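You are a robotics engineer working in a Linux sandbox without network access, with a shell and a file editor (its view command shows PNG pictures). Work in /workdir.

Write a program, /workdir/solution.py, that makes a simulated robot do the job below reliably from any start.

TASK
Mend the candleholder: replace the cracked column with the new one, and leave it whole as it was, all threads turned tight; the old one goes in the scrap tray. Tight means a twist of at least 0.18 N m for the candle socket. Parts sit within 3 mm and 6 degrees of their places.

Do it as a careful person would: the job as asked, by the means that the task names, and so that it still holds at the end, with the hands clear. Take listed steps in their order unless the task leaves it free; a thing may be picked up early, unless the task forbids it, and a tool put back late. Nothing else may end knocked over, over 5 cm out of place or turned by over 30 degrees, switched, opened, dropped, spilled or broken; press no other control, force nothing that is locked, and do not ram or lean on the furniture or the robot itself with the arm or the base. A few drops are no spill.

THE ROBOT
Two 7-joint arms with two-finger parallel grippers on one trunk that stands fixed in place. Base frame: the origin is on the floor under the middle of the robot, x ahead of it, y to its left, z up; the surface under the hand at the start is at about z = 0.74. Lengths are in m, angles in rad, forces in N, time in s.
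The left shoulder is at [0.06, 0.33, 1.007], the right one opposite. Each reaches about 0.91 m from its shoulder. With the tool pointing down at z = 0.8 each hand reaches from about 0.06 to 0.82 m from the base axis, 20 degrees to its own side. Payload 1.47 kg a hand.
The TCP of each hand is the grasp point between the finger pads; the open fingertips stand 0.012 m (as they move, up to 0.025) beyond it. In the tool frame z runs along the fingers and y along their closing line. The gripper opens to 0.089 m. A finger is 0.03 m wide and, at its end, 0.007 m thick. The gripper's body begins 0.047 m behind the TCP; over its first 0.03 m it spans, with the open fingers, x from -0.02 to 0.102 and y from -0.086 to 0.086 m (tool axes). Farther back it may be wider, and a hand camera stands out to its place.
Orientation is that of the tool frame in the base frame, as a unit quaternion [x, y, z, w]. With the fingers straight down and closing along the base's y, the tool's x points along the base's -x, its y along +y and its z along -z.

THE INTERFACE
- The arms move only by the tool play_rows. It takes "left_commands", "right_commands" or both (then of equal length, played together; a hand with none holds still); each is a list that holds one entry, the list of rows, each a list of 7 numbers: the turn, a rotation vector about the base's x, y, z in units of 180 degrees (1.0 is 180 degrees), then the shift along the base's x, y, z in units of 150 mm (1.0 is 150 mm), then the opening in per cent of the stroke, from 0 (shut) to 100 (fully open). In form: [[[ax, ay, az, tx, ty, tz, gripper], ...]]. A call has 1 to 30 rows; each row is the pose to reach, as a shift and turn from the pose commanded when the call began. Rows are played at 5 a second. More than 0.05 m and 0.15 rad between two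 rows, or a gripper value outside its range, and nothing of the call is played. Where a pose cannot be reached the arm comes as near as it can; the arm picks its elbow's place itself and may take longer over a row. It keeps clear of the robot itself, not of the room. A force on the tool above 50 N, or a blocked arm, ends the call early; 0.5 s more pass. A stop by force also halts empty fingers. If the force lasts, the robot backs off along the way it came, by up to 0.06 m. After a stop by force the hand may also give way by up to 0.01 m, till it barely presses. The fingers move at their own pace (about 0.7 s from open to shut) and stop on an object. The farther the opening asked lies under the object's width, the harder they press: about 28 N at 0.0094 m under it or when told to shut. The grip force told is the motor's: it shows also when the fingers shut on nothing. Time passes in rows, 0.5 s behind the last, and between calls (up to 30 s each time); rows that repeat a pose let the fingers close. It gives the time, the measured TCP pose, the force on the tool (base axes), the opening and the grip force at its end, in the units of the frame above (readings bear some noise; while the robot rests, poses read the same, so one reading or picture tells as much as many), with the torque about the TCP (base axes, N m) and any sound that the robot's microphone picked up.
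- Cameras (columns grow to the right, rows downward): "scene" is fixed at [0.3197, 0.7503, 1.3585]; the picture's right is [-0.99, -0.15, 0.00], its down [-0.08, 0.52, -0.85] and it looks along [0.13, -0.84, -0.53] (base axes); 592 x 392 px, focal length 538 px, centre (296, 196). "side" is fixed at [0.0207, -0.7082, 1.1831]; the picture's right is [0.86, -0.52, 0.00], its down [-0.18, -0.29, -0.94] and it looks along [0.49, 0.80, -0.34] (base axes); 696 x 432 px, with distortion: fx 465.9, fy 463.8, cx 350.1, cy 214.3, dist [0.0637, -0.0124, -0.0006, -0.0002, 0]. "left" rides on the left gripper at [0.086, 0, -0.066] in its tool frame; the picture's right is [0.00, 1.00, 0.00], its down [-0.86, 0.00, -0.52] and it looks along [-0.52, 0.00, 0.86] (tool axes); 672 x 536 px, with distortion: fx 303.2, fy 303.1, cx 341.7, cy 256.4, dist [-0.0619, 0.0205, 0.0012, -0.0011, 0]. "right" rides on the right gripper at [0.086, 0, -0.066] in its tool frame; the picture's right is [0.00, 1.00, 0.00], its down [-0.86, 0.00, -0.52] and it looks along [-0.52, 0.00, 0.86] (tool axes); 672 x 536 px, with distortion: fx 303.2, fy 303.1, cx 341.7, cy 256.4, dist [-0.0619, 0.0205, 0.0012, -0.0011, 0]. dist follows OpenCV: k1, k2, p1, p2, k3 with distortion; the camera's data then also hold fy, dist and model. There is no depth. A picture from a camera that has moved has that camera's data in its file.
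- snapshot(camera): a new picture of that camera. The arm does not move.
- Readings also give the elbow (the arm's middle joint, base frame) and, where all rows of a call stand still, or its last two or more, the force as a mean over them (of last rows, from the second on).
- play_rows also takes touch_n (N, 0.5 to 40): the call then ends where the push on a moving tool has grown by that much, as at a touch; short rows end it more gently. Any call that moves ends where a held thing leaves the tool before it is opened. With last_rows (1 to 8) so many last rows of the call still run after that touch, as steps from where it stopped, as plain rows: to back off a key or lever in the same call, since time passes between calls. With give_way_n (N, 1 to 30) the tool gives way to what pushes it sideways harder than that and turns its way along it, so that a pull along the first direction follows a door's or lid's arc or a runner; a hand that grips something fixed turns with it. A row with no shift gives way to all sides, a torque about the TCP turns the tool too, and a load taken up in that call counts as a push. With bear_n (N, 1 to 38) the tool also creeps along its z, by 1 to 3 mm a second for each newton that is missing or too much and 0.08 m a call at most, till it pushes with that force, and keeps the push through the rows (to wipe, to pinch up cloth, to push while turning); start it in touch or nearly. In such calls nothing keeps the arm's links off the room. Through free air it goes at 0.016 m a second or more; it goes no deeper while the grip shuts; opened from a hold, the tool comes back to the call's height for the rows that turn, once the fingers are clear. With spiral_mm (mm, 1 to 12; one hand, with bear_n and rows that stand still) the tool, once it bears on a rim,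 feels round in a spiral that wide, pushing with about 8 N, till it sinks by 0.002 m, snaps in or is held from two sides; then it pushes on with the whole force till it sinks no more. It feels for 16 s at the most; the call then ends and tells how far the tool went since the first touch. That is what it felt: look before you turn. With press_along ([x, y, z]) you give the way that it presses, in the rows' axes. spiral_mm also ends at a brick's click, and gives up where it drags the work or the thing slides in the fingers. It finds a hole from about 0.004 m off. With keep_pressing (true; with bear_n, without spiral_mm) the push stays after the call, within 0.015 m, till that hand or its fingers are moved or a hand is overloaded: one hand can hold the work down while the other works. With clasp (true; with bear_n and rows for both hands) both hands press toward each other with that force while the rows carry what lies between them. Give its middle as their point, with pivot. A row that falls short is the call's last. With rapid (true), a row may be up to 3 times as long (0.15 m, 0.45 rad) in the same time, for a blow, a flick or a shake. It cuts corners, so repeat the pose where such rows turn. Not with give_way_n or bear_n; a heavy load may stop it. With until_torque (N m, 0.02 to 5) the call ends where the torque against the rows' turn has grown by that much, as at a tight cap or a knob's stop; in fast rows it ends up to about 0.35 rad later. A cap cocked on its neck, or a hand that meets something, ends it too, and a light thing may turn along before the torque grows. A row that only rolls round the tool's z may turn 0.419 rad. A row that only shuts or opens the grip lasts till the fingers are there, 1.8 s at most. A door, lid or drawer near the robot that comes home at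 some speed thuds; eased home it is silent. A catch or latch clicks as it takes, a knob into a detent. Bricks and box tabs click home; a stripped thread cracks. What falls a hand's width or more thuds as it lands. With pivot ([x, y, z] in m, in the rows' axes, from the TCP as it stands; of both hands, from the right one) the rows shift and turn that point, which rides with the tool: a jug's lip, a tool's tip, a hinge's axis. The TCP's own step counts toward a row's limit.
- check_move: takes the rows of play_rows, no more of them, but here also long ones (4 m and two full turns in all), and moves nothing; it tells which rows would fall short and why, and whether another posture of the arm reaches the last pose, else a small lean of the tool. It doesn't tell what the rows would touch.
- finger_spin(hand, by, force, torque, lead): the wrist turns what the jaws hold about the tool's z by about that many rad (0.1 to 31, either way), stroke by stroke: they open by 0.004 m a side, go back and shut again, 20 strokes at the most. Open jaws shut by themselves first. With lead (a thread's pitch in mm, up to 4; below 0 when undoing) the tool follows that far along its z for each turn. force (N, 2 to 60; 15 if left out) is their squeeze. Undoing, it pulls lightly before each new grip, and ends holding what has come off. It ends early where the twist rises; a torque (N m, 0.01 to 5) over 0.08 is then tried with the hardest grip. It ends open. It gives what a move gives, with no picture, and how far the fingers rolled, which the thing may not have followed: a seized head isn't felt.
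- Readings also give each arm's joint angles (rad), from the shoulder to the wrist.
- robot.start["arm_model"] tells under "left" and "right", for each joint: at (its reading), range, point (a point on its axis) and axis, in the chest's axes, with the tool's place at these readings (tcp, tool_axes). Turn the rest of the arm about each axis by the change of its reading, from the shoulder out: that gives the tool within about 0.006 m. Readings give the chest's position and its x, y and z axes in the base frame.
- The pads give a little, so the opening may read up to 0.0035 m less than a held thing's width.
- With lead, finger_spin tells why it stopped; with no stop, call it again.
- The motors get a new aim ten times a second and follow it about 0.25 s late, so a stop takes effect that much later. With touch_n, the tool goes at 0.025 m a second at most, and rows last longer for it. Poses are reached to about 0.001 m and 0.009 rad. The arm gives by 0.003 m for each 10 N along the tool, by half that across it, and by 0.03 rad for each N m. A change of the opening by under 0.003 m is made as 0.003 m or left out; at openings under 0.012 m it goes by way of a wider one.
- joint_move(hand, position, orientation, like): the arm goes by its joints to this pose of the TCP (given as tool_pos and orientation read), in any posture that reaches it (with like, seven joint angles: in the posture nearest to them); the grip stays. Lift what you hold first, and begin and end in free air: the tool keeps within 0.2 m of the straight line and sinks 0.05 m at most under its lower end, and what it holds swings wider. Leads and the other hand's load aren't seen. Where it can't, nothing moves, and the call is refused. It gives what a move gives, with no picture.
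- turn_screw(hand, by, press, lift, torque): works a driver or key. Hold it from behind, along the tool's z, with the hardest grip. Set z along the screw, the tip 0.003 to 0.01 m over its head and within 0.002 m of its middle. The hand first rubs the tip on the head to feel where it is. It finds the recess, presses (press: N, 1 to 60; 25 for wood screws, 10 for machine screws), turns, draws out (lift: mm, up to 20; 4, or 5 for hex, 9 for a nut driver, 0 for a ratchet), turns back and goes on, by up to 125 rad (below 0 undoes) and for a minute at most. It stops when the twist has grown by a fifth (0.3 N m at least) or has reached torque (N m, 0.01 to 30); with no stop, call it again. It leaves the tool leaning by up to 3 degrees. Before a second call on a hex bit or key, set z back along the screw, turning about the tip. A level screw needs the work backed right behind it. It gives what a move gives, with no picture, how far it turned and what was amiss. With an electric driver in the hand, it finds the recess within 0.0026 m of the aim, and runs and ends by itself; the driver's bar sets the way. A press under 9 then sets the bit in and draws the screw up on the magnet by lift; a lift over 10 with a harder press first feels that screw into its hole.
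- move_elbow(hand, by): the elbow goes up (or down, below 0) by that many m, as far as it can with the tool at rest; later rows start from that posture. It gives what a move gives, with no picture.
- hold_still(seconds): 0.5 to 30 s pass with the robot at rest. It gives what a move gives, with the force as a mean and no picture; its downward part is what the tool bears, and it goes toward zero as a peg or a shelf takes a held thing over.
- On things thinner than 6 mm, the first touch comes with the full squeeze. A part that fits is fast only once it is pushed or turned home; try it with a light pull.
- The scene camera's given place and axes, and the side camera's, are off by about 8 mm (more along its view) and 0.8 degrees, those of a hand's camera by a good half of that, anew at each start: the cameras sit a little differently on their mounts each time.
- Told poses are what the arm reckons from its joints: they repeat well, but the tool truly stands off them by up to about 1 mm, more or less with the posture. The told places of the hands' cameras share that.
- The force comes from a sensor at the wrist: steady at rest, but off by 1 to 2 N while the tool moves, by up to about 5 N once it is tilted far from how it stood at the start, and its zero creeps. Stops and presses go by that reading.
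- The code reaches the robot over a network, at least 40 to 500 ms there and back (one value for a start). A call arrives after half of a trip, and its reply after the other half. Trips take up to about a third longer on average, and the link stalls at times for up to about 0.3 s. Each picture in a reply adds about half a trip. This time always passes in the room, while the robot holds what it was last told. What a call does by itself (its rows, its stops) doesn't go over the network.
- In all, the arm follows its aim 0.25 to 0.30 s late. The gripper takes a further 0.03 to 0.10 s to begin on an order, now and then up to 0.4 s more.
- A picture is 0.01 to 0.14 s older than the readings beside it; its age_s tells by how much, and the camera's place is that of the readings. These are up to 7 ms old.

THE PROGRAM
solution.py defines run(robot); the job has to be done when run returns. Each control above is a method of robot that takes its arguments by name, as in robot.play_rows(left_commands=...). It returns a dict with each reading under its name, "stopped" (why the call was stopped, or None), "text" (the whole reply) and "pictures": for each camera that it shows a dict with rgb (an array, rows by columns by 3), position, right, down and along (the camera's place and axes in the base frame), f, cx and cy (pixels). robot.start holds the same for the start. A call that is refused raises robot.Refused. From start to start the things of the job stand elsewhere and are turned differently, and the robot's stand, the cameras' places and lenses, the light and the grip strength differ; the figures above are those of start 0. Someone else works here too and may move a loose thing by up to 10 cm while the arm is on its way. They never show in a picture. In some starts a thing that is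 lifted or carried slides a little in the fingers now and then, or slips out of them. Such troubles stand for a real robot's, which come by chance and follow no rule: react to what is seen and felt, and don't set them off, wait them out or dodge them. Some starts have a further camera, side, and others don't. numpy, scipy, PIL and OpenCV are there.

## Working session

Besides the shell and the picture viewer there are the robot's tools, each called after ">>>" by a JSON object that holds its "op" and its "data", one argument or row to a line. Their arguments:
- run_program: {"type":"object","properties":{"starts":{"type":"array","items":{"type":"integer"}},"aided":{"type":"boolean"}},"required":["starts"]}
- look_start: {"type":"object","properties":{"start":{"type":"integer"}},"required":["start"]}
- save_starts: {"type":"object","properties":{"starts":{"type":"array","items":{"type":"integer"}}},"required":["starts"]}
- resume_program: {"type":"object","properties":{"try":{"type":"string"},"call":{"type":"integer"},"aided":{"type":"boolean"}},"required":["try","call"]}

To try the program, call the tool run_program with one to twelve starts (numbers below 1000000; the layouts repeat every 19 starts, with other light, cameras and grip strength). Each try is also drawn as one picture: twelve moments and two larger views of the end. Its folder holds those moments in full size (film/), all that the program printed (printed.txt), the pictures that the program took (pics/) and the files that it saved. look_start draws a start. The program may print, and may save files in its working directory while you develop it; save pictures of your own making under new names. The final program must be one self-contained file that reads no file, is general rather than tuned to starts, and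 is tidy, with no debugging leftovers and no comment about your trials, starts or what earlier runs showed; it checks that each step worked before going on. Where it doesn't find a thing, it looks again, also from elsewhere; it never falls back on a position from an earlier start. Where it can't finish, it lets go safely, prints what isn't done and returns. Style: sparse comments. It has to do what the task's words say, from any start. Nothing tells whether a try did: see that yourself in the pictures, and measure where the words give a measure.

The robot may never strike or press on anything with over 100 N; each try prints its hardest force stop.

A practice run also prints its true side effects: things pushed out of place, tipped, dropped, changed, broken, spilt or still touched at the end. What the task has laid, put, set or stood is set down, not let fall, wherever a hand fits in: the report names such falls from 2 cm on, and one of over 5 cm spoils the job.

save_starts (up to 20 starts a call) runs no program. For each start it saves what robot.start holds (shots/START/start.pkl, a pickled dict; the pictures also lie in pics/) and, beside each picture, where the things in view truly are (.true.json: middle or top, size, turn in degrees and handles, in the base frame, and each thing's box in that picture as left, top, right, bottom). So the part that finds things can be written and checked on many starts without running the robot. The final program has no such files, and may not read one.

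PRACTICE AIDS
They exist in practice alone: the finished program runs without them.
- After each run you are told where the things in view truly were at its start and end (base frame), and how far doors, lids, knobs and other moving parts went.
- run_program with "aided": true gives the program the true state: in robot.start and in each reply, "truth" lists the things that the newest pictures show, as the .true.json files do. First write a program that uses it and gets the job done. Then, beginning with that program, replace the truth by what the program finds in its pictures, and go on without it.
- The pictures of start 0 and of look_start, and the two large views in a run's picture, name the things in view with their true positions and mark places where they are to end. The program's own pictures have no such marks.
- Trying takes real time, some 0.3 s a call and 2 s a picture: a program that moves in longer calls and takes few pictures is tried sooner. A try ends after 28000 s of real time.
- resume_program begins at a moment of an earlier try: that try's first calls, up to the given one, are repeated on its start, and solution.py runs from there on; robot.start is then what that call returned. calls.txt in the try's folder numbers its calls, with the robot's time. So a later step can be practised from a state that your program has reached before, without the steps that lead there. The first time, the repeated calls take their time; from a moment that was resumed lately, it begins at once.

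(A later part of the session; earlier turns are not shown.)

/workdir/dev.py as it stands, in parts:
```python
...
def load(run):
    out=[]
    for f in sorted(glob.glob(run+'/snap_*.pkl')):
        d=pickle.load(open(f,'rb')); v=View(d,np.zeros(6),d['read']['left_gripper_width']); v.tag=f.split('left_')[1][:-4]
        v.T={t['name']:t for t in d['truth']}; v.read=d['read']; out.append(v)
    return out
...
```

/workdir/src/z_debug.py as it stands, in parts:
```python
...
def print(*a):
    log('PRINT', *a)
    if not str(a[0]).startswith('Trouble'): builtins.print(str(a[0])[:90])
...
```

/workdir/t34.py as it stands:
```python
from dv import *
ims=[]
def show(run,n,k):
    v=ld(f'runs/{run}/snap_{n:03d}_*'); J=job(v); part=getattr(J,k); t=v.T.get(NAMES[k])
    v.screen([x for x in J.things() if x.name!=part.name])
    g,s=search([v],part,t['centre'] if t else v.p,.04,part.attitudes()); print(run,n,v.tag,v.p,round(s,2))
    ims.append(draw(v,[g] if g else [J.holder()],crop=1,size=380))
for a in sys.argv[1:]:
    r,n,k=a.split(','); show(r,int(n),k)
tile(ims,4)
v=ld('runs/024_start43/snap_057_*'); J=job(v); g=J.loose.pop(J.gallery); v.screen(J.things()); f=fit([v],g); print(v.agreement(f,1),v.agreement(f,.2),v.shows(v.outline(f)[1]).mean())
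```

```bash
cd /workdir && sed -n 190,222p runs/025_start45/log.txt | sed -e "s/'//g" -e 's/  */ /g' | cut -c1-250; sed -i '$d' t34.py; python t34.py 025_start45,117,chimney 025_start45,118,chimney 025_start45,121,chimney 025_start45,124,chimney
```

```text
555 1049.8 PRINT Trouble with the chimney: tumbled.
566 1088.5 ident chimney True (array([0.42, 0.2 , 0.77]), array([ 0.11, 0.99, -0.12]), array([1.8, 0.3, 0.5])) true tilt 97 120
566 1088.5 found chimney loose
573 1113.6 . {touch_n: 5} False [0.4245, 0.2332, 0.7837] F [-0.2, 1.1, 3.0] Tz 0.05 w 0.0888 j7 2.82 footyaw -76.0 [fetch, pick, reach_down, go]
574 1114.7 . {touch_n: 5} True [0.4248, 0.2329, 0.7834] F [0.7, 1.2, 0.5] Tz 0.08 w 0.0888 j7 2.82 footyaw -76.0 [fetch, pick, reach_down, go]
575 1115.9 PRINT Trouble with the chimney: the fingers did not get round it.
578 1125.6 POSTURE unbent [-0.398, -0.874, -0.021, 2.283, -0.017, 1.733, -1.984]
584 1139.9 . {touch_n: 5} False [0.4242, 0.2364, 0.7832] F [0.8, 0.9, -0.3] Tz 0.07 w 0.0888 j7 -0.501 footyaw -76.0 [fetch, pick, reach_down, go]
585 1141.1 . {touch_n: 5} True [0.4229, 0.2354, 0.7796] F [-0.4, 0.3, 1.0] Tz 0.02 w 0.0888 j7 -0.499 footyaw -76.0 [fetch, pick, reach_down, go]
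586 1142.4 PRINT Trouble with the chimney: the fingers did not get round it.
593 1160.2 . {touch_n: 5} False [0.4234, 0.2328, 0.784] F [0.6, 1.2, -0.4] Tz 0.04 w 0.0888 j7 1.808 footyaw -76.0 [fetch, pick, reach_down, go]
594 1161.6 . {touch_n: 5} True [0.424, 0.2328, 0.7795] F [-0.2, 0.4, 1.0] Tz 0.01 w 0.0891 j7 1.805 footyaw -76.0 [fetch, pick, reach_down, go]
595 1162.8 PRINT Trouble with the chimney: the fingers did not get round it.
598 1171.9 POSTURE unbent [-0.396, -0.873, -0.021, 2.283, -0.016, 1.735, -1.983]
603 1181.9 . {touch_n: 5} True [0.4238, 0.2387, 0.8274] F [0.2, 0.6, 1.1] Tz 0.01 w 0.0888 j7 -1.491 footyaw -76.0 [fetch, pick, reach_down, go]
604 1183.1 PRINT Trouble with the chimney: the fingers did not get round it.
610 1195.8 . {touch_n: 5} True [0.4244, 0.2388, 0.8577] F [0.8, 0.8, 0.0] Tz 0.01 w 0.0888 j7 1.335 footyaw -76.0 [fetch, pick, reach_down, go]
611 1197.1 PRINT Trouble with the chimney: the fingers did not get round it.
617 1206.6 . {touch_n: 5} True [0.4235, 0.2406, 0.8803] F [0.1, 0.9, 0.0] Tz 0.01 w 0.0888 j7 0.908 footyaw -76.0 [fetch, pick, reach_down, go]
618 1207.9 PRINT Trouble with the chimney: the fingers did not get round it.
621 1216.8 POSTURE unbent [-0.398, -0.876, -0.023, 2.285, -0.017, 1.731, -1.988]
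627 1227.8 . {touch_n: 5} True [0.4237, 0.2405, 0.8807] F [0.8, 0.4, 0.0] Tz -0.05 w 0.0888 j7 -2.173 footyaw -76.0 [fetch, pick, reach_down, go]
628 1229.1 PRINT Trouble with the chimney: the fingers did not get round it.
634 1240.8 . {touch_n: 5} True [0.424, 0.2412, 0.86] F [0.1, 1.4, 0.5] Tz -0.03 w 0.0888 j7 -2.454 footyaw -76.0 [fetch, pick, reach_down, go]
635 1242.0 PRINT Trouble with the chimney: the fingers did not get round it.
637 1246.8 POSTURE unbent [-0.389, -0.874, -0.024, 2.286, -0.023, 1.735, -1.976]
644 1264.4 . {touch_n: 5} False [0.4241, 0.2327, 0.7874] F [0.9, 1.6, -0.1] Tz 0.08 w 0.0888 j7 1.442 footyaw -76.0 [fetch, pick, reach_down, go]
645 1265.7 . {touch_n: 5} True [0.4232, 0.2322, 0.7837] F [1.2, 1.2, 0.3] Tz 0.13 w 0.0888 j7 1.452 footyaw -76.0 [fetch, pick, reach_down, go]
646 1266.9 PRINT Trouble with the chimney: the fingers did not get round it.
653 1285.4 . {touch_n: 5} False [0.4251, 0.2353, 0.7837] F [1.3, 1.1, 0.0] Tz 0.1 w 0.0888 j7 -0.564 footyaw -76.0 [fetch, pick, reach_down, go]
654 1286.6 . {touch_n: 5} True [0.4248, 0.2369, 0.7801] F [0.5, 1.0, 1.0] Tz 0.05 w 0.0888 j7 -0.553 footyaw -76.0 [fetch, pick, reach_down, go]
655 1287.8 PRINT Trouble with the chimney: the fingers did not get round it.
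662 1306.2 . {touch_n: 5} False [0.4236, 0.2368, 0.7842] F [1.3, 1.0, -0.6] Tz 0.09 w 0.0888 j7 2.688 footyaw -76.0 [fetch, pick, reach_down, go]
025_start45 117 find-nearby [0.41 0.13 1.05] 0.9
025_start45 118 identify-circle [0.42 0.2  0.91] 0.98
025_start45 121 pick-sight_part [0.42 0.23 0.89] 0.92
025_start45 124 pick-sight_part [0.42 0.24 0.87] 0.91
```

View /workdir/v/s.jpg

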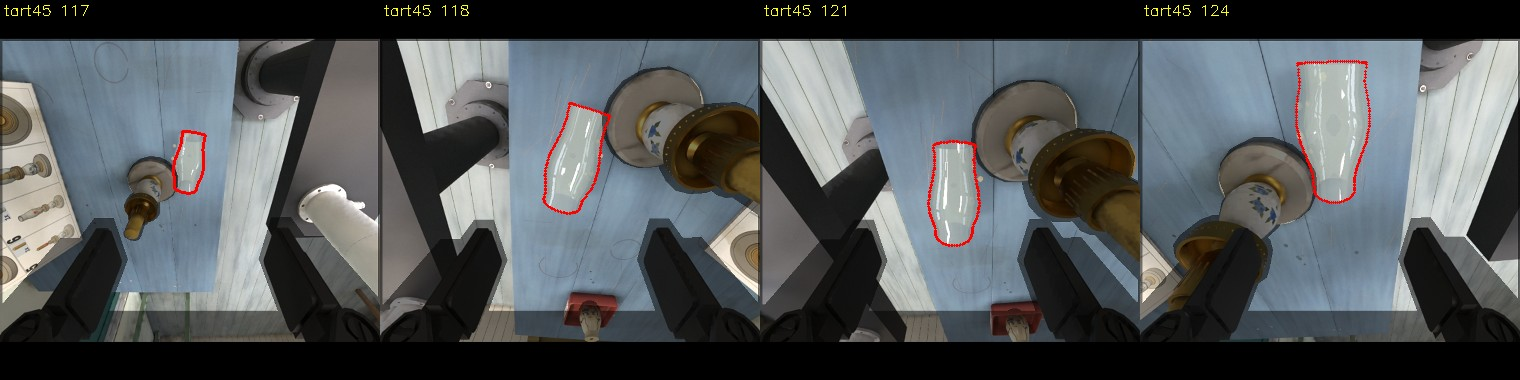

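```bash
cd /workdir && grep -n -E "screw_on|push_home|insp candle socket|MOVED marble" runs/025_start51/log.txt | grep -v -E "'jaws'" | sed -e "s/'//g" -e 's/  */ /g' -e 's/array//g' | cut -c1-235 | awk 'NR>6' | head -50
```

```text
129:390 804.2 TEXT [the left tool went since the first touch: [-0.0016, 0.0013, -0.0062], stopped in row 5 (left hand): it sank and bears again, or is held from two sides; the commanded pose is now the measured one] [assemble, assemble
130:390 804.2 . {bear_n: 8, spiral_mm: 4} True [0.4338, 0.1556, 0.8915] F [-0.1, -1.0, 0.6] Tz 0.0 w 0.0299 j7 -1.166 footyaw -131.0 [assemble, assemble, push_home]
131:391 805.6 . {bear_n: 4} False [0.4333, 0.1559, 0.8912] F [-3.2, 0.2, 3.8] Tz 0.03 w 0.0299 j7 -2.073 footyaw -131.0 [assemble, assemble, screw_on, roll]
133:397 818.1 MOVED marble foot [0.434, 0.156, 0.796] -> [0.439, 0.153, 0.797] -139.0 tilt 0 hand [0.4402, 0.1549, 0.8896] [assemble, assemble, screw_on, roll]
134:397 818.1 MOVED new column [0.434, 0.157, 0.803] -> [0.439, 0.154, 0.803] -44.0 tilt 0 hand [0.4402, 0.1549, 0.8896] [assemble, assemble, screw_on, roll]
135:397 818.1 MOVED brass gallery [0.434, 0.157, 0.846] -> [0.439, 0.154, 0.847] 167.0 tilt 0 hand [0.4402, 0.1549, 0.8896] [assemble, assemble, screw_on, roll]
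136:397 818.1 MOVED candle socket [0.434, 0.156, 0.867] -> [0.439, 0.153, 0.866] 171.0 tilt 0 hand [0.4402, 0.1549, 0.8896] [assemble, assemble, screw_on, roll]
137:397 818.1 . {bear_n: 10, until_torque: 0.15} False [0.4402, 0.1549, 0.8896] F [5.5, -0.7, 7.9] Tz 0.03 w 0.0287 j7 -2.232 footyaw -139.0 [assemble, assemble, screw_on, roll]
139:403 831.2 MOVED marble foot [0.439, 0.153, 0.796] -> [0.443, 0.15, 0.797] -146.0 tilt 0 hand [0.4449, 0.1517, 0.8893] [assemble, assemble, screw_on, roll]
140:403 831.2 MOVED new column [0.439, 0.154, 0.803] -> [0.444, 0.151, 0.803] -51.0 tilt 0 hand [0.4449, 0.1517, 0.8893] [assemble, assemble, screw_on, roll]
141:403 831.2 MOVED brass gallery [0.439, 0.154, 0.846] -> [0.443, 0.151, 0.847] 159.0 tilt 0 hand [0.4449, 0.1517, 0.8893] [assemble, assemble, screw_on, roll]
142:403 831.2 MOVED candle socket [0.439, 0.153, 0.866] -> [0.443, 0.15, 0.865] -82.0 tilt 0 hand [0.4449, 0.1517, 0.8893] [assemble, assemble, screw_on, roll]
143:403 831.2 . {bear_n: 10, until_torque: 0.15} False [0.4449, 0.1517, 0.8893] F [5.8, -1.3, 7.1] Tz 0.03 w 0.0287 j7 -2.246 footyaw -146.0 [assemble, assemble, screw_on, roll]
145:411 846.0 . {bear_n: 10, until_torque: 0.15} False [0.4454, 0.1514, 0.8878] F [-2.0, 4.1, 10.0] Tz 0.02 w 0.0287 j7 -2.229 footyaw -147.0 [assemble, assemble, screw_on, roll]
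147:418 860.2 MOVED marble foot [0.444, 0.15, 0.796] -> [0.449, 0.146, 0.797] -156.0 tilt 1 hand [0.4502, 0.148, 0.8879] [assemble, assemble, screw_on, roll]
148:418 860.2 MOVED new column [0.444, 0.151, 0.803] -> [0.449, 0.147, 0.803] -62.0 tilt 1 hand [0.4502, 0.148, 0.8879] [assemble, assemble, screw_on, roll]
149:418 860.2 MOVED brass gallery [0.444, 0.151, 0.846] -> [0.449, 0.147, 0.847] 149.0 tilt 1 hand [0.4502, 0.148, 0.8879] [assemble, assemble, screw_on, roll]
150:418 860.2 MOVED candle socket [0.444, 0.15, 0.864] -> [0.449, 0.147, 0.864] 133.0 tilt 1 hand [0.4502, 0.148, 0.8879] [assemble, assemble, screw_on, roll]
151:418 860.2 . {bear_n: 10, until_torque: 0.15} False [0.4502, 0.148, 0.8879] F [7.0, -1.1, 8.7] Tz 0.01 w 0.0287 j7 -2.265 footyaw -156.0 [assemble, assemble, screw_on, roll]
153:426 875.6 . {bear_n: 10, until_torque: 0.15} False [0.4511, 0.1472, 0.8854] F [-2.3, 3.8, 7.5] Tz 0.02 w 0.0287 j7 -2.234 footyaw -157.0 [assemble, assemble, screw_on, roll]
155:434 889.6 . {bear_n: 10, until_torque: 0.15} True [0.4516, 0.1473, 0.8852] F [-0.4, -0.9, -0.2] Tz -0.18 w 0.0287 j7 -0.768 footyaw -156.0 [assemble, assemble, screw_on, roll]
156:435 890.8 . {bear_n: 8, keep_pressing: True} False [0.452, 0.1469, 0.8852] F [-5.8, 0.5, 11.5] Tz 0.34 w 0.0293 j7 -0.822 footyaw -157.0 [assemble, assemble, screw_on, tighten, roll]
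187:526 1066.6 . {touch_n: 7} True [0.4518, 0.1461, 0.9112] F [0.7, -1.0, 0.3] Tz 0.0 w 0.0212 j7 -1.182 footyaw -157.0 [assemble, assemble, push_home, shift]
233:671 1410.0 . {touch_n: 7} True [0.4529, 0.1468, 0.9451] F [-0.4, -0.8, 0.0] Tz 0.0 w 0.0496 j7 -1.562 footyaw -157.0 [assemble, assemble, push_home, shift]
```

```bash
cd /workdir && sed -n 124,146p runs/025_start51/log.txt | grep -v -E "MOVED (new|brass|candle)" | sed -e "s/'//g" -e 's/  */ /g' -e 's/array//g' | cut -c1-200; sed -n 388,398p runs/025_start51/calls.txt | cut -c1-260; for d in runs/02[0-5]_*; do echo "$d $(grep -c "MOVED marble foot.*screw" $d/log.txt) $(grep -E "screw_on|unscrew" $d/log.txt | grep -o 'footyaw [-0-9.]*' | sed -n '1p;$p' | tr '\n' ' ')"; done
```

```text
383 789.2 HELD candle socket [-1.3 -0.2 24.7] tilt 0 w 0.0304 z 0.8147 [fetch, pick, shift]
384 789.2 insp candle socket True [-0.32 0.01 44.74] lean -0.1 err [ 0.1 -1. -0. ] 81
386 793.8 foot True [434.24 155.1 ] [ 0.2 -0.9 -46. ]
388 797.3 . {touch_n: 5} False [0.4344, 0.1548, 0.9027] F [0.4, -0.8, -0.6] Tz 0.0 w 0.0304 j7 -1.157 footyaw -131.0 [assemble, assemble, go]
389 798.8 . {touch_n: 7} True [0.4354, 0.1543, 0.8976] F [-0.1, -0.9, -0.3] Tz 0.0 w 0.0304 j7 -1.154 footyaw -131.0 [assemble, assemble, push_home, shift]
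390 804.2 TEXT [the left tool went since the first touch: [-0.0016, 0.0013, -0.0062], stopped in row 5 (left hand): it sank and bears again, or is held from two sides; the commanded pose is now the me
390 804.2 . {bear_n: 8, spiral_mm: 4} True [0.4338, 0.1556, 0.8915] F [-0.1, -1.0, 0.6] Tz 0.0 w 0.0299 j7 -1.166 footyaw -131.0 [assemble, assemble, push_home]
391 805.6 . {bear_n: 4} False [0.4333, 0.1559, 0.8912] F [-3.2, 0.2, 3.8] Tz 0.03 w 0.0299 j7 -2.073 footyaw -131.0 [assemble, assemble, screw_on, roll]
394 810.4 foot True [434.3 155.38] [ 0.3 -0.6 -46. ]
397 818.1 MOVED marble foot [0.434, 0.156, 0.796] -> [0.439, 0.153, 0.797] -139.0 tilt 0 hand [0.4402, 0.1549, 0.8896] [assemble, assemble, screw_on, roll]
397 818.1 . {bear_n: 10, until_torque: 0.15} False [0.4402, 0.1549, 0.8896] F [5.5, -0.7, 7.9] Tz 0.03 w 0.0287 j7 -2.232 footyaw -139.0 [assemble, assemble, screw_on, roll]
400 823.3 foot True [439.53 152.63] [ 0.5 -0.4 -46. ]
403 831.2 MOVED marble foot [0.439, 0.153, 0.796] -> [0.443, 0.15, 0.797] -146.0 tilt 0 hand [0.4449, 0.1517, 0.8893] [assemble, assemble, screw_on, roll]
403 831.2 . {bear_n: 10, until_torque: 0.15} False [0.4449, 0.1517, 0.8893] F [5.8, -1.3, 7.1] Tz 0.03 w 0.0287 j7 -2.246 footyaw -146.0 [assemble, assemble, screw_on, roll]
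406 836.2 foot True [443.85 149.38] [ 0.9 -0.6 -46. ]
411 846.0 . {bear_n: 10, until_torque: 0.15} False [0.4454, 0.1514, 0.8878] F [-2.0, 4.1, 10.0] Tz 0.02 w 0.0287 j7 -2.229 footyaw -147.0 [assemble, assemble, screw_on, roll]
414 851.0 foot True [444.31 149.33] [ 0.3 -0.7 -46. ]
388 797.3 s play_rows
389 798.8 s play_rows
390 804.2 s play_rows
391 805.6 s play_rows
392 807.5 s play_rows
393 810.4 s play_rows
394 810.7 s snapshot
395 812.1 s play_rows
396 813.7 s play_rows
397 818.1 s play_rows
398 819.9 s play_rows
runs/020_start37 0 footyaw -37.0 footyaw -26.0 
runs/020_start41 0 footyaw -97.0 footyaw -96.0 
runs/020_start42 0 footyaw -167.0 footyaw -166.0 
runs/021_start37 1 footyaw -37.0 footyaw -25.0 
runs/021_start41 0 footyaw -97.0 footyaw -96.0 
runs/021_start42 0 footyaw -168.0 footyaw -167.0 
runs/021_start43 0 footyaw -82.0 footyaw -73.0 
runs/022_start41 0 
runs/023_start41 0 
runs/024_start41 0 footyaw -97.0 footyaw -97.0 
runs/024_start43 0 footyaw -82.0 footyaw -81.0 
runs/024_start44 0 footyaw -122.0 footyaw -109.0 
runs/024_start45 0 footyaw -77.0 footyaw -77.0 
runs/024_start46 0 footyaw -117.0 footyaw -117.0 
runs/024_start47 0 footyaw -85.0 footyaw -80.0 
runs/025_start45 0 footyaw -77.0 footyaw -76.0 
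runs/025_start46 0 footyaw -116.0 footyaw -117.0 
runs/025_start48 0 footyaw -122.0 footyaw -122.0 
runs/025_start49 0 footyaw -102.0 footyaw -102.0 
runs/025_start50 0 footyaw -100.0 footyaw -100.0 
runs/025_start51 3 footyaw -132.0 footyaw -157.0 
```

```bash
cd /workdir && python - <<'E'
import glob,pickle
for r in ['025_start51','025_start46','024_start44','021_start37','021_start43','024_start47']:
    print(r)
    for f in sorted(glob.glob(f'runs/{r}/snap_*regrip*')):
        d=pickle.load(open(f,'rb'));rd=d['read'];T={t['name']:t for t in d['truth']}
        print(' ',f.split('/')[-1][5:8],f.split('left_')[1][:8],rd['left_tool_pos'],rd['left_joint angles'],rd['left_orientation'],T['marble foot']['yaw'])
E
```

```text
025_start51
  016 unscrew- [0.4339, 0.1579, 0.886] [1.168, -0.113, -0.731, 2.384, -0.096, 0.84, -2.255] [-0.19, 0.982, -0.003, 0.0] -134.0
  017 unscrew- [0.435, 0.1588, 0.8864] [0.998, -0.098, -0.567, 2.382, -0.063, 0.838, -2.238] [-0.212, 0.977, -0.003, 0.0] -132.0
  018 unscrew- [0.4343, 0.1563, 0.8865] [0.766, -0.086, -0.33, 2.381, -0.031, 0.84, -2.251] [-0.215, 0.977, -0.003, 0.0] -131.0
  019 unscrew- [0.4342, 0.1557, 0.8876] [0.613, -0.082, -0.175, 2.375, -0.023, 0.846, -2.234] [-0.225, 0.974, 0.001, 0.001] -131.0
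  020 unscrew- [0.4342, 0.1561, 0.8889] [0.513, -0.082, -0.079, 2.374, -0.007, 0.852, -2.248] [-0.224, 0.975, 0.0, 0.0] -131.0
  021 unscrew- [0.4346, 0.1558, 0.8908] [0.454, -0.084, -0.017, 2.368, 0.002, 0.857, -2.251] [-0.226, 0.974, -0.001, -0.001] -131.0
  083 screw_on [0.4333, 0.1555, 0.8898] [0.065, -0.087, 0.37, 2.368, 0.04, 0.862, 2.258] [0.601, 0.799, 0.0, -0.003] -131.0
  084 screw_on [0.4345, 0.1559, 0.883] [0.094, -0.073, 0.339, 2.377, 0.031, 0.836, 2.246] [0.608, 0.794, 0.001, -0.001] -139.0
  085 screw_on [0.4397, 0.1525, 0.8825] [0.122, -0.052, 0.314, 2.358, 0.023, 0.836, 2.26] [0.606, 0.795, 0.0, -0.001] -146.0
  086 screw_on [0.4435, 0.1502, 0.8836] [0.145, -0.044, 0.29, 2.347, 0.024, 0.833, 2.236] [0.615, 0.789, -0.002, 0.003] -147.0
  087 screw_on [0.4441, 0.1486, 0.8803] [0.168, -0.03, 0.272, 2.34, 0.01, 0.833, 2.26] [0.611, 0.792, 0.0, -0.001] -156.0
  088 screw_on [0.4495, 0.1458, 0.8803] [0.183, -0.01, 0.257, 2.32, 0.007, 0.833, 2.253] [0.615, 0.789, -0.001, 0.0] -157.0
025_start46
  016 unscrew- [0.5386, 0.0433, 0.8862] [-0.243, 0.56, 0.935, 1.777, -0.513, 1.068, -2.147] [-0.058, 0.998, 0.001, 0.002] -117.0
  017 unscrew- [0.5396, 0.042, 0.8876] [-0.169, 0.517, 0.838, 1.773, -0.435, 1.045, -2.014] [-0.149, 0.989, -0.002, -0.001] -116.0
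  018 unscrew- [0.5379, 0.0419, 0.8864] [-0.134, 0.494, 0.792, 1.785, -0.405, 1.028, -2.032] [-0.15, 0.989, -0.002, 0.001] -116.0
  019 unscrew- [0.5385, 0.0412, 0.8874] [-0.068, 0.471, 0.714, 1.777, -0.36, 1.028, -2.047] [-0.155, 0.988, 0.002, 0.001] -116.0
  020 unscrew- [0.5375, 0.0421, 0.8879] [-0.033, 0.454, 0.667, 1.78, -0.316, 1.021, -2.056] [-0.167, 0.986, -0.002, -0.004] -116.0
  021 unscrew- [0.5383, 0.0413, 0.8892] [-0.002, 0.436, 0.628, 1.791, -0.302, 1.002, -2.046] [-0.175, 0.985, -0.002, 0.004] -116.0
  093 screw_on [0.5381, 0.0418, 0.89] [0.157, 0.396, 0.438, 1.792, -0.197, 0.991, 1.972] [0.796, 0.605, 0.001, 0.003] -116.0
  094 screw_on [0.537, 0.0418, 0.8849] [0.265, 0.384, 0.314, 1.803, -0.14, 0.974, 1.92] [0.801, 0.598, 0.0, 0.001] -116.0
  095 screw_on [0.5376, 0.0421, 0.8835] [0.342, 0.38, 0.227, 1.799, -0.098, 0.97, 1.948] [0.784, 0.62, -0.002, 0.001] -116.0
  096 screw_on [0.5373, 0.0418, 0.8822] [0.431, 0.38, 0.127, 1.798, -0.054, 0.972, 1.963] [0.77, 0.638, -0.002, -0.002] -116.0
  097 screw_on [0.5379, 0.042, 0.8818] [0.492, 0.375, 0.056, 1.803, -0.021, 0.963, 1.991] [0.754, 0.657, -0.002, 0.001] -116.0
  098 screw_on [0.5385, 0.0412, 0.8816] [0.532, 0.38, 0.01, 1.796, 0.0, 0.967, 2.002] [0.745, 0.667, -0.003, 0.0] -116.0
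024_start44
  016 unscrew- [0.5857, 0.2559, 0.8863] [-0.977, 1.119, 1.581, 1.831, -1.129, 1.466, -2.18] [-0.066, 0.998, 0.0, 0.0] -122.0
  017 unscrew- [0.5854, 0.2545, 0.8866] [-0.963, 0.96, 1.475, 1.838, -0.995, 1.349, -1.864] [-0.248, 0.969, 0.004, -0.001] -122.0
  018 unscrew- [0.5853, 0.2545, 0.8857] [-0.955, 0.852, 1.398, 1.859, -0.899, 1.253, -1.866] [-0.271, 0.962, 0.0, 0.002] -121.0
  019 unscrew- [0.5848, 0.2551, 0.8871] [-0.92, 0.726, 1.299, 1.868, -0.768, 1.176, -1.922] [-0.28, 0.96, 0.002, -0.002] -121.0
  020 unscrew- [0.5854, 0.254, 0.8878] [-0.852, 0.597, 1.168, 1.885, -0.623, 1.086, -1.962] [-0.302, 0.953, -0.001, 0.001] -121.0
  021 unscrew- [0.585, 0.2543, 0.8881] [-0.763, 0.492, 1.031, 1.899, -0.49, 1.026, -2.021] [-0.315, 0.949, -0.002, 0.0] -121.0
  022 unscrew- [0.5859, 0.2547, 0.8902] [-0.672, 0.428, 0.913, 1.904, -0.403, 0.998, -2.044] [-0.332, 0.943, -0.001, 0.003] -121.0
  083 screw_on [0.5851, 0.255, 0.8896] [-0.082, 0.284, 0.243, 1.922, -0.08, 0.941, 2.033] [0.607, 0.794, 0.0, 0.002] -121.0
  084 screw_on [0.5855, 0.2551, 0.884] [-0.012, 0.297, 0.168, 1.913, -0.058, 0.944, 2.063] [0.589, 0.808, -0.002, -0.003] -121.0
  085 screw_on [0.5845, 0.2533, 0.8833] [0.096, 0.29, 0.052, 1.922, -0.014, 0.934, 2.065] [0.577, 0.817, -0.003, -0.001] -122.0
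  086 screw_on [0.5856, 0.2548, 0.8806] [0.175, 0.29, -0.035, 1.932, 0.012, 0.916, 2.075] [0.565, 0.825, 0.002, 0.002] -122.0
  087 screw_on [0.5842, 0.2542, 0.8801] [0.227, 0.293, -0.093, 1.93, 0.037, 0.922, 2.096] [0.549, 0.836, -0.001, 0.0] -122.0
  088 screw_on [0.5852, 0.2538, 0.8791] [0.267, 0.3, -0.133, 1.923, 0.045, 0.923, 2.094] [0.548, 0.836, 0.001, -0.001] -122.0
021_start37
  016 unscrew- [0.6192, 0.1602, 0.8851] [0.11, 0.468, 0.222, 1.667, -0.119, 1.021, -2.208] [-0.277, 0.961, 0.001, 0.001] -37.0
  017 unscrew- [0.6184, 0.159, 0.8871] [0.093, 0.463, 0.243, 1.672, -0.124, 1.019, -2.021] [-0.364, 0.931, -0.003, 0.001] -36.0
  018 unscrew- [0.6186, 0.1587, 0.8871] [0.038, 0.471, 0.311, 1.67, -0.168, 1.023, -2.0] [-0.36, 0.933, 0.0, 0.003] -36.0
  019 unscrew- [0.62, 0.1599, 0.8866] [-0.01, 0.482, 0.367, 1.667, -0.192, 1.025, -2.018] [-0.346, 0.938, -0.002, 0.002] -29.0
  020 unscrew- [0.6232, 0.1588, 0.8883] [-0.031, 0.501, 0.398, 1.635, -0.216, 1.049, -2.014] [-0.341, 0.94, 0.001, 0.0] -28.0
  021 unscrew- [0.6231, 0.1581, 0.8883] [-0.054, 0.501, 0.424, 1.644, -0.225, 1.042, -2.018] [-0.336, 0.942, -0.004, 0.0] -28.0
  083 screw_on [0.6245, 0.1588, 0.8887] [-1.923, -1.223, 1.569, 1.555, 1.229, 1.573, 2.039] [0.373, 0.928, -0.001, 0.004] -28.0
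  084 screw_on [0.6238, 0.1588, 0.8841] [-1.92, -1.213, 1.592, 1.56, 1.21, 1.55, 2.042] [0.375, 0.927, 0.002, 0.001] -28.0
  085 screw_on [0.6243, 0.1577, 0.8838] [-1.92, -1.187, 1.616, 1.56, 1.183, 1.527, 2.039] [0.38, 0.925, 0.003, 0.001] -28.0
  086 screw_on [0.6244, 0.1586, 0.8819] [-1.927, -1.176, 1.632, 1.559, 1.173, 1.52, 2.033] [0.384, 0.923, 0.001, 0.0] -28.0
  087 screw_on [0.6242, 0.1594, 0.8806] [-1.929, -1.173, 1.639, 1.56, 1.171, 1.515, 2.016] [0.391, 0.921, 0.0, -0.001] -28.0
  088 screw_on [0.6248, 0.1575, 0.8807] [-1.923, -1.171, 1.639, 1.566, 1.175, 1.506, 2.014] [0.392, 0.92, 0.0, 0.003] -28.0
021_start43
  021 unscrew- [0.3705, 0.1628, 0.8853] [1.25, -0.372, -0.745, 2.567, -0.323, 0.881, -2.155] [-0.118, 0.993, 0.001, -0.002] -82.0
  022 unscrew- [0.3709, 0.163, 0.8854] [1.093, -0.333, -0.595, 2.574, -0.243, 0.86, -2.066] [-0.195, 0.981, -0.001, 0.0] -80.0
  023 unscrew- [0.3723, 0.1647, 0.8868] [0.99, -0.318, -0.496, 2.574, -0.199, 0.857, -2.072] [-0.211, 0.977, -0.001, 0.001] -80.0
  024 unscrew- [0.3719, 0.1639, 0.8883] [0.895, -0.305, -0.401, 2.573, -0.157, 0.857, -2.091] [-0.217, 0.976, 0.0, 0.0] -80.0
  025 unscrew- [0.3727, 0.1638, 0.8881] [0.826, -0.291, -0.335, 2.566, -0.122, 0.86, -2.091] [-0.231, 0.973, 0.001, -0.003] -80.0
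  026 unscrew- [0.3723, 0.1639, 0.8894] [0.74, -0.293, -0.25, 2.573, -0.089, 0.853, -2.107] [-0.236, 0.972, -0.003, 0.0] -80.0
  037 unscrew- [0.3694, 0.1647, 0.8865] [0.682, -0.293, -0.187, 2.585, -0.08, 0.846, -2.203] [-0.191, 0.982, 0.002, 0.002] -78.0
  038 unscrew- [0.3692, 0.1653, 0.8832] [0.674, -0.288, -0.182, 2.59, -0.073, 0.836, -2.217] [-0.188, 0.982, 0.001, 0.001] -73.0
  039 unscrew- [0.3688, 0.1669, 0.8873] [0.627, -0.302, -0.14, 2.594, -0.056, 0.843, -2.063] [-0.271, 0.962, -0.002, 0.002] -73.0
  040 unscrew- [0.3689, 0.1666, 0.8868] [0.611, -0.298, -0.122, 2.594, -0.047, 0.84, -2.061] [-0.275, 0.961, -0.002, 0.002] -73.0
  041 unscrew- [0.369, 0.1668, 0.8872] [0.597, -0.295, -0.108, 2.587, -0.045, 0.848, -2.051] [-0.28, 0.96, 0.001, 0.001] -73.0
  042 unscrew- [0.3688, 0.1676, 0.8879] [0.59, -0.298, -0.106, 2.59, -0.037, 0.85, -2.059] [-0.282, 0.96, -0.001, -0.001] -73.0
  043 unscrew- [0.3678, 0.1664, 0.8887] [0.585, -0.305, -0.094, 2.594, -0.042, 0.848, -2.037] [-0.287, 0.958, 0.0, 0.003] -73.0
024_start47
  016 unscrew- [0.5166, 0.2649, 0.8858] [0.077, 0.073, 0.065, 2.201, -0.007, 0.866, -2.257] [-0.361, 0.933, 0.0, 0.0] -85.0
  017 unscrew- [0.5159, 0.2657, 0.8858] [0.054, 0.068, 0.087, 2.21, -0.005, 0.859, -2.239] [-0.371, 0.929, -0.002, 0.002] -85.0
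  018 unscrew- [0.517, 0.2656, 0.8874] [0.037, 0.072, 0.103, 2.199, -0.009, 0.871, -2.246] [-0.366, 0.931, 0.0, 0.0] -85.0
  019 unscrew- [0.517, 0.2652, 0.888] [0.024, 0.075, 0.119, 2.194, -0.01, 0.878, -2.244] [-0.366, 0.931, 0.001, -0.002] -85.0
  020 unscrew- [0.5164, 0.2646, 0.8894] [0.019, 0.068, 0.126, 2.197, -0.014, 0.876, -2.244] [-0.364, 0.931, 0.001, 0.001] -85.0
  021 unscrew- [0.5156, 0.2652, 0.8898] [0.014, 0.065, 0.127, 2.201, -0.002, 0.874, -2.255] [-0.364, 0.931, -0.003, -0.001] -85.0
  077 screw_on [0.5168, 0.2654, 0.8893] [0.148, 0.068, -0.009, 2.197, 0.003, 0.874, 2.241] [0.495, 0.869, -0.001, 0.0] -85.0
  078 screw_on [0.516, 0.2652, 0.8829] [0.154, 0.077, -0.012, 2.208, -0.002, 0.857, 2.246] [0.496, 0.868, 0.001, 0.0] -85.0
  079 screw_on [0.516, 0.266, 0.8836] [0.154, 0.075, -0.016, 2.208, 0.005, 0.859, 2.236] [0.497, 0.868, -0.001, 0.0] -85.0
  080 screw_on [0.5164, 0.2648, 0.8817] [0.161, 0.08, -0.017, 2.206, -0.002, 0.857, 2.234] [0.502, 0.865, 0.0, -0.001] -85.0
  081 screw_on [0.5163, 0.2656, 0.8815] [0.161, 0.079, -0.019, 2.21, -0.002, 0.85, 2.241] [0.498, 0.867, 0.002, 0.001] -85.0
  082 screw_on [0.5161, 0.2652, 0.8815] [0.162, 0.079, -0.023, 2.211, 0.005, 0.85, 2.244] [0.495, 0.869, -0.001, 0.001] -85.0
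```

```bash
cd /workdir && for d in runs/01[5-9]_* runs/02[0-5]_*; do x=$(grep -E "until_torque.*screw_on" $d/log.txt | sed -E 's/.*F \[([-0-9.]+), ([-0-9.]+), ([-0-9.]+)\].*/\1,\2/' | tr '\n' ' '); [ -n "$x" ] && echo "${d#runs/} $x"; done; grep -E "footyaw" runs/024_start44/log.txt | grep -E "screw" | sed -e "s/'//g" -e 's/  */ /g' | cut -c1-200 | tail -8
```

```text
015_start7 -1.1,1.7 -1.3,2.0 -1.1,2.0 -2.5,3.3 0.2,3.7 1.3,0.1 
015_start9 -6.5,-0.1 -5.4,1.7 -6.1,-0.9 -5.5,-0.5 -3.3,2.5 0.6,0.2 
016_start20 -0.5,1.9 3.2,3.8 4.0,0.6 1.2,5.6 2.8,3.6 -1.4,0.9 
016_start26 -5.0,0.2 -3.2,1.9 -4.4,1.2 -4.6,1.5 -2.9,1.5 -0.6,0.1 
016_start28 -2.3,2.4 -3.2,1.2 -6.0,0.5 -5.5,1.3 -0.9,1.5 1.1,0.2 
016_start29 -4.0,1.9 -5.1,3.7 -4.2,1.8 -4.2,0.9 -1.1,2.8 -0.7,1.0 
016_start30 -1.3,1.4 -2.6,4.5 -0.4,1.9 1.0,3.0 -1.6,2.9 0.0,0.7 
016_start31 -0.5,1.6 -0.6,1.6 -0.7,4.4 -0.1,3.3 -0.4,1.5 -1.4,0.0 
016_start34 -5.0,0.0 -2.9,0.2 -4.7,2.1 -2.6,0.5 -5.1,-0.4 1.3,0.4 
018_start23 -2.2,1.9 -4.1,3.4 -3.1,2.0 -6.4,-0.6 -2.4,3.2 0.5,0.1 
018_start36 1.4,6.2 -1.8,4.0 0.2,5.8 -2.4,3.6 -2.6,5.2 1.2,-0.2 
018_start38 -4.9,3.0 -4.8,3.1 -4.9,3.5 -5.3,2.0 -4.0,4.3 0.0,0.4 
018_start40 -5.3,1.7 -2.8,2.5 -4.7,2.7 -3.0,2.9 -4.8,0.6 0.0,0.8 
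021_start37 -6.0,-2.1 -5.2,-1.2 -5.5,-0.7 -6.9,-1.6 -6.8,-0.2 -2.8,-0.7 
021_start42 -8.0,-1.7 -6.3,-1.3 -5.8,-1.4 -7.2,2.0 -5.8,-0.8 0.9,-0.2 
024_start41 -3.7,1.9 -5.9,1.9 -7.0,3.1 -6.5,3.9 -5.5,1.8 -0.1,0.2 
024_start43 -3.7,-2.9 -2.9,0.4 -3.4,-0.2 -1.7,-0.1 -0.6,-0.3 0.5,0.3 
024_start44 -3.2,2.0 -1.0,3.9 -0.7,2.0 -1.4,1.7 -1.2,3.0 -1.6,-0.6 
024_start47 -4.2,0.0 -1.3,0.6 -2.9,2.4 -4.1,0.8 -4.7,0.7 -0.6,0.6 
025_start45 -9.1,-1.7 -4.2,-0.5 -5.8,-0.8 -4.2,-1.4 -5.4,0.7 0.1,0.8 
025_start46 -0.7,2.0 -3.1,2.5 -0.9,1.6 -2.8,3.3 -4.5,2.5 -0.4,-0.1 
025_start49 -2.8,4.6 -1.3,2.6 0.8,3.9 -2.5,4.0 -0.6,3.8 2.0,-0.1 
025_start51 5.5,-0.7 5.8,-1.3 -2.0,4.1 7.0,-1.1 -2.3,3.8 -0.4,-0.9 
416 760.6 . {bear_n: 10, until_torque: 0.15} False [0.5859, 0.2554, 0.8898] F [-3.2, 2.0, 10.2] Tz 0.03 w 0.03 j7 -2.29 footyaw -121.0 [assemble, assemble, screw_on, roll]
424 774.5 . {bear_n: 10, until_torque: 0.15} False [0.5867, 0.2558, 0.8892] F [-1.0, 3.9, 9.0] Tz 0.02 w 0.0292 j7 -2.279 footyaw -122.0 [assemble, assemble, screw_on, roll]
430 786.9 . {bear_n: 10, until_torque: 0.15} False [0.5869, 0.2557, 0.8872] F [-0.7, 2.0, 9.3] Tz 0.01 w 0.0288 j7 -2.281 footyaw -122.0 [assemble, assemble, screw_on, roll]
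436 799.2 . {bear_n: 10, until_torque: 0.15} False [0.586, 0.2554, 0.886] F [-1.4, 1.7, 8.8] Tz 0.02 w 0.0288 j7 -2.286 footyaw -122.0 [assemble, assemble, screw_on, roll]
443 812.2 . {bear_n: 10, until_torque: 0.15} False [0.5873, 0.2563, 0.8839] F [-1.2, 3.0, 8.5] Tz 0.01 w 0.0288 j7 -2.253 footyaw -122.0 [assemble, assemble, screw_on, roll]
450 823.4 . {bear_n: 10, until_torque: 0.15} True [0.585, 0.2552, 0.8852] F [-1.6, -0.6, 0.4] Tz -0.15 w 0.0288 j7 -0.253 footyaw -107.0 [assemble, assemble, screw_on, roll]
451 824.5 . {bear_n: 8, keep_pressing: True} False [0.586, 0.2564, 0.8851] F [-5.7, 0.7, 8.2] Tz 0.23 w 0.0288 j7 -0.311 footyaw -109.0 [assemble, assemble, screw_on, tighten, roll]
452 825.5 . {bear_n: 8, keep_pressing: True} False [0.5868, 0.2563, 0.8852] F [-2.5, -0.5, 7.3] Tz 0.42 w 0.0296 j7 -0.377 footyaw -109.0 [assemble, assemble, screw_on, tighten, roll]
```

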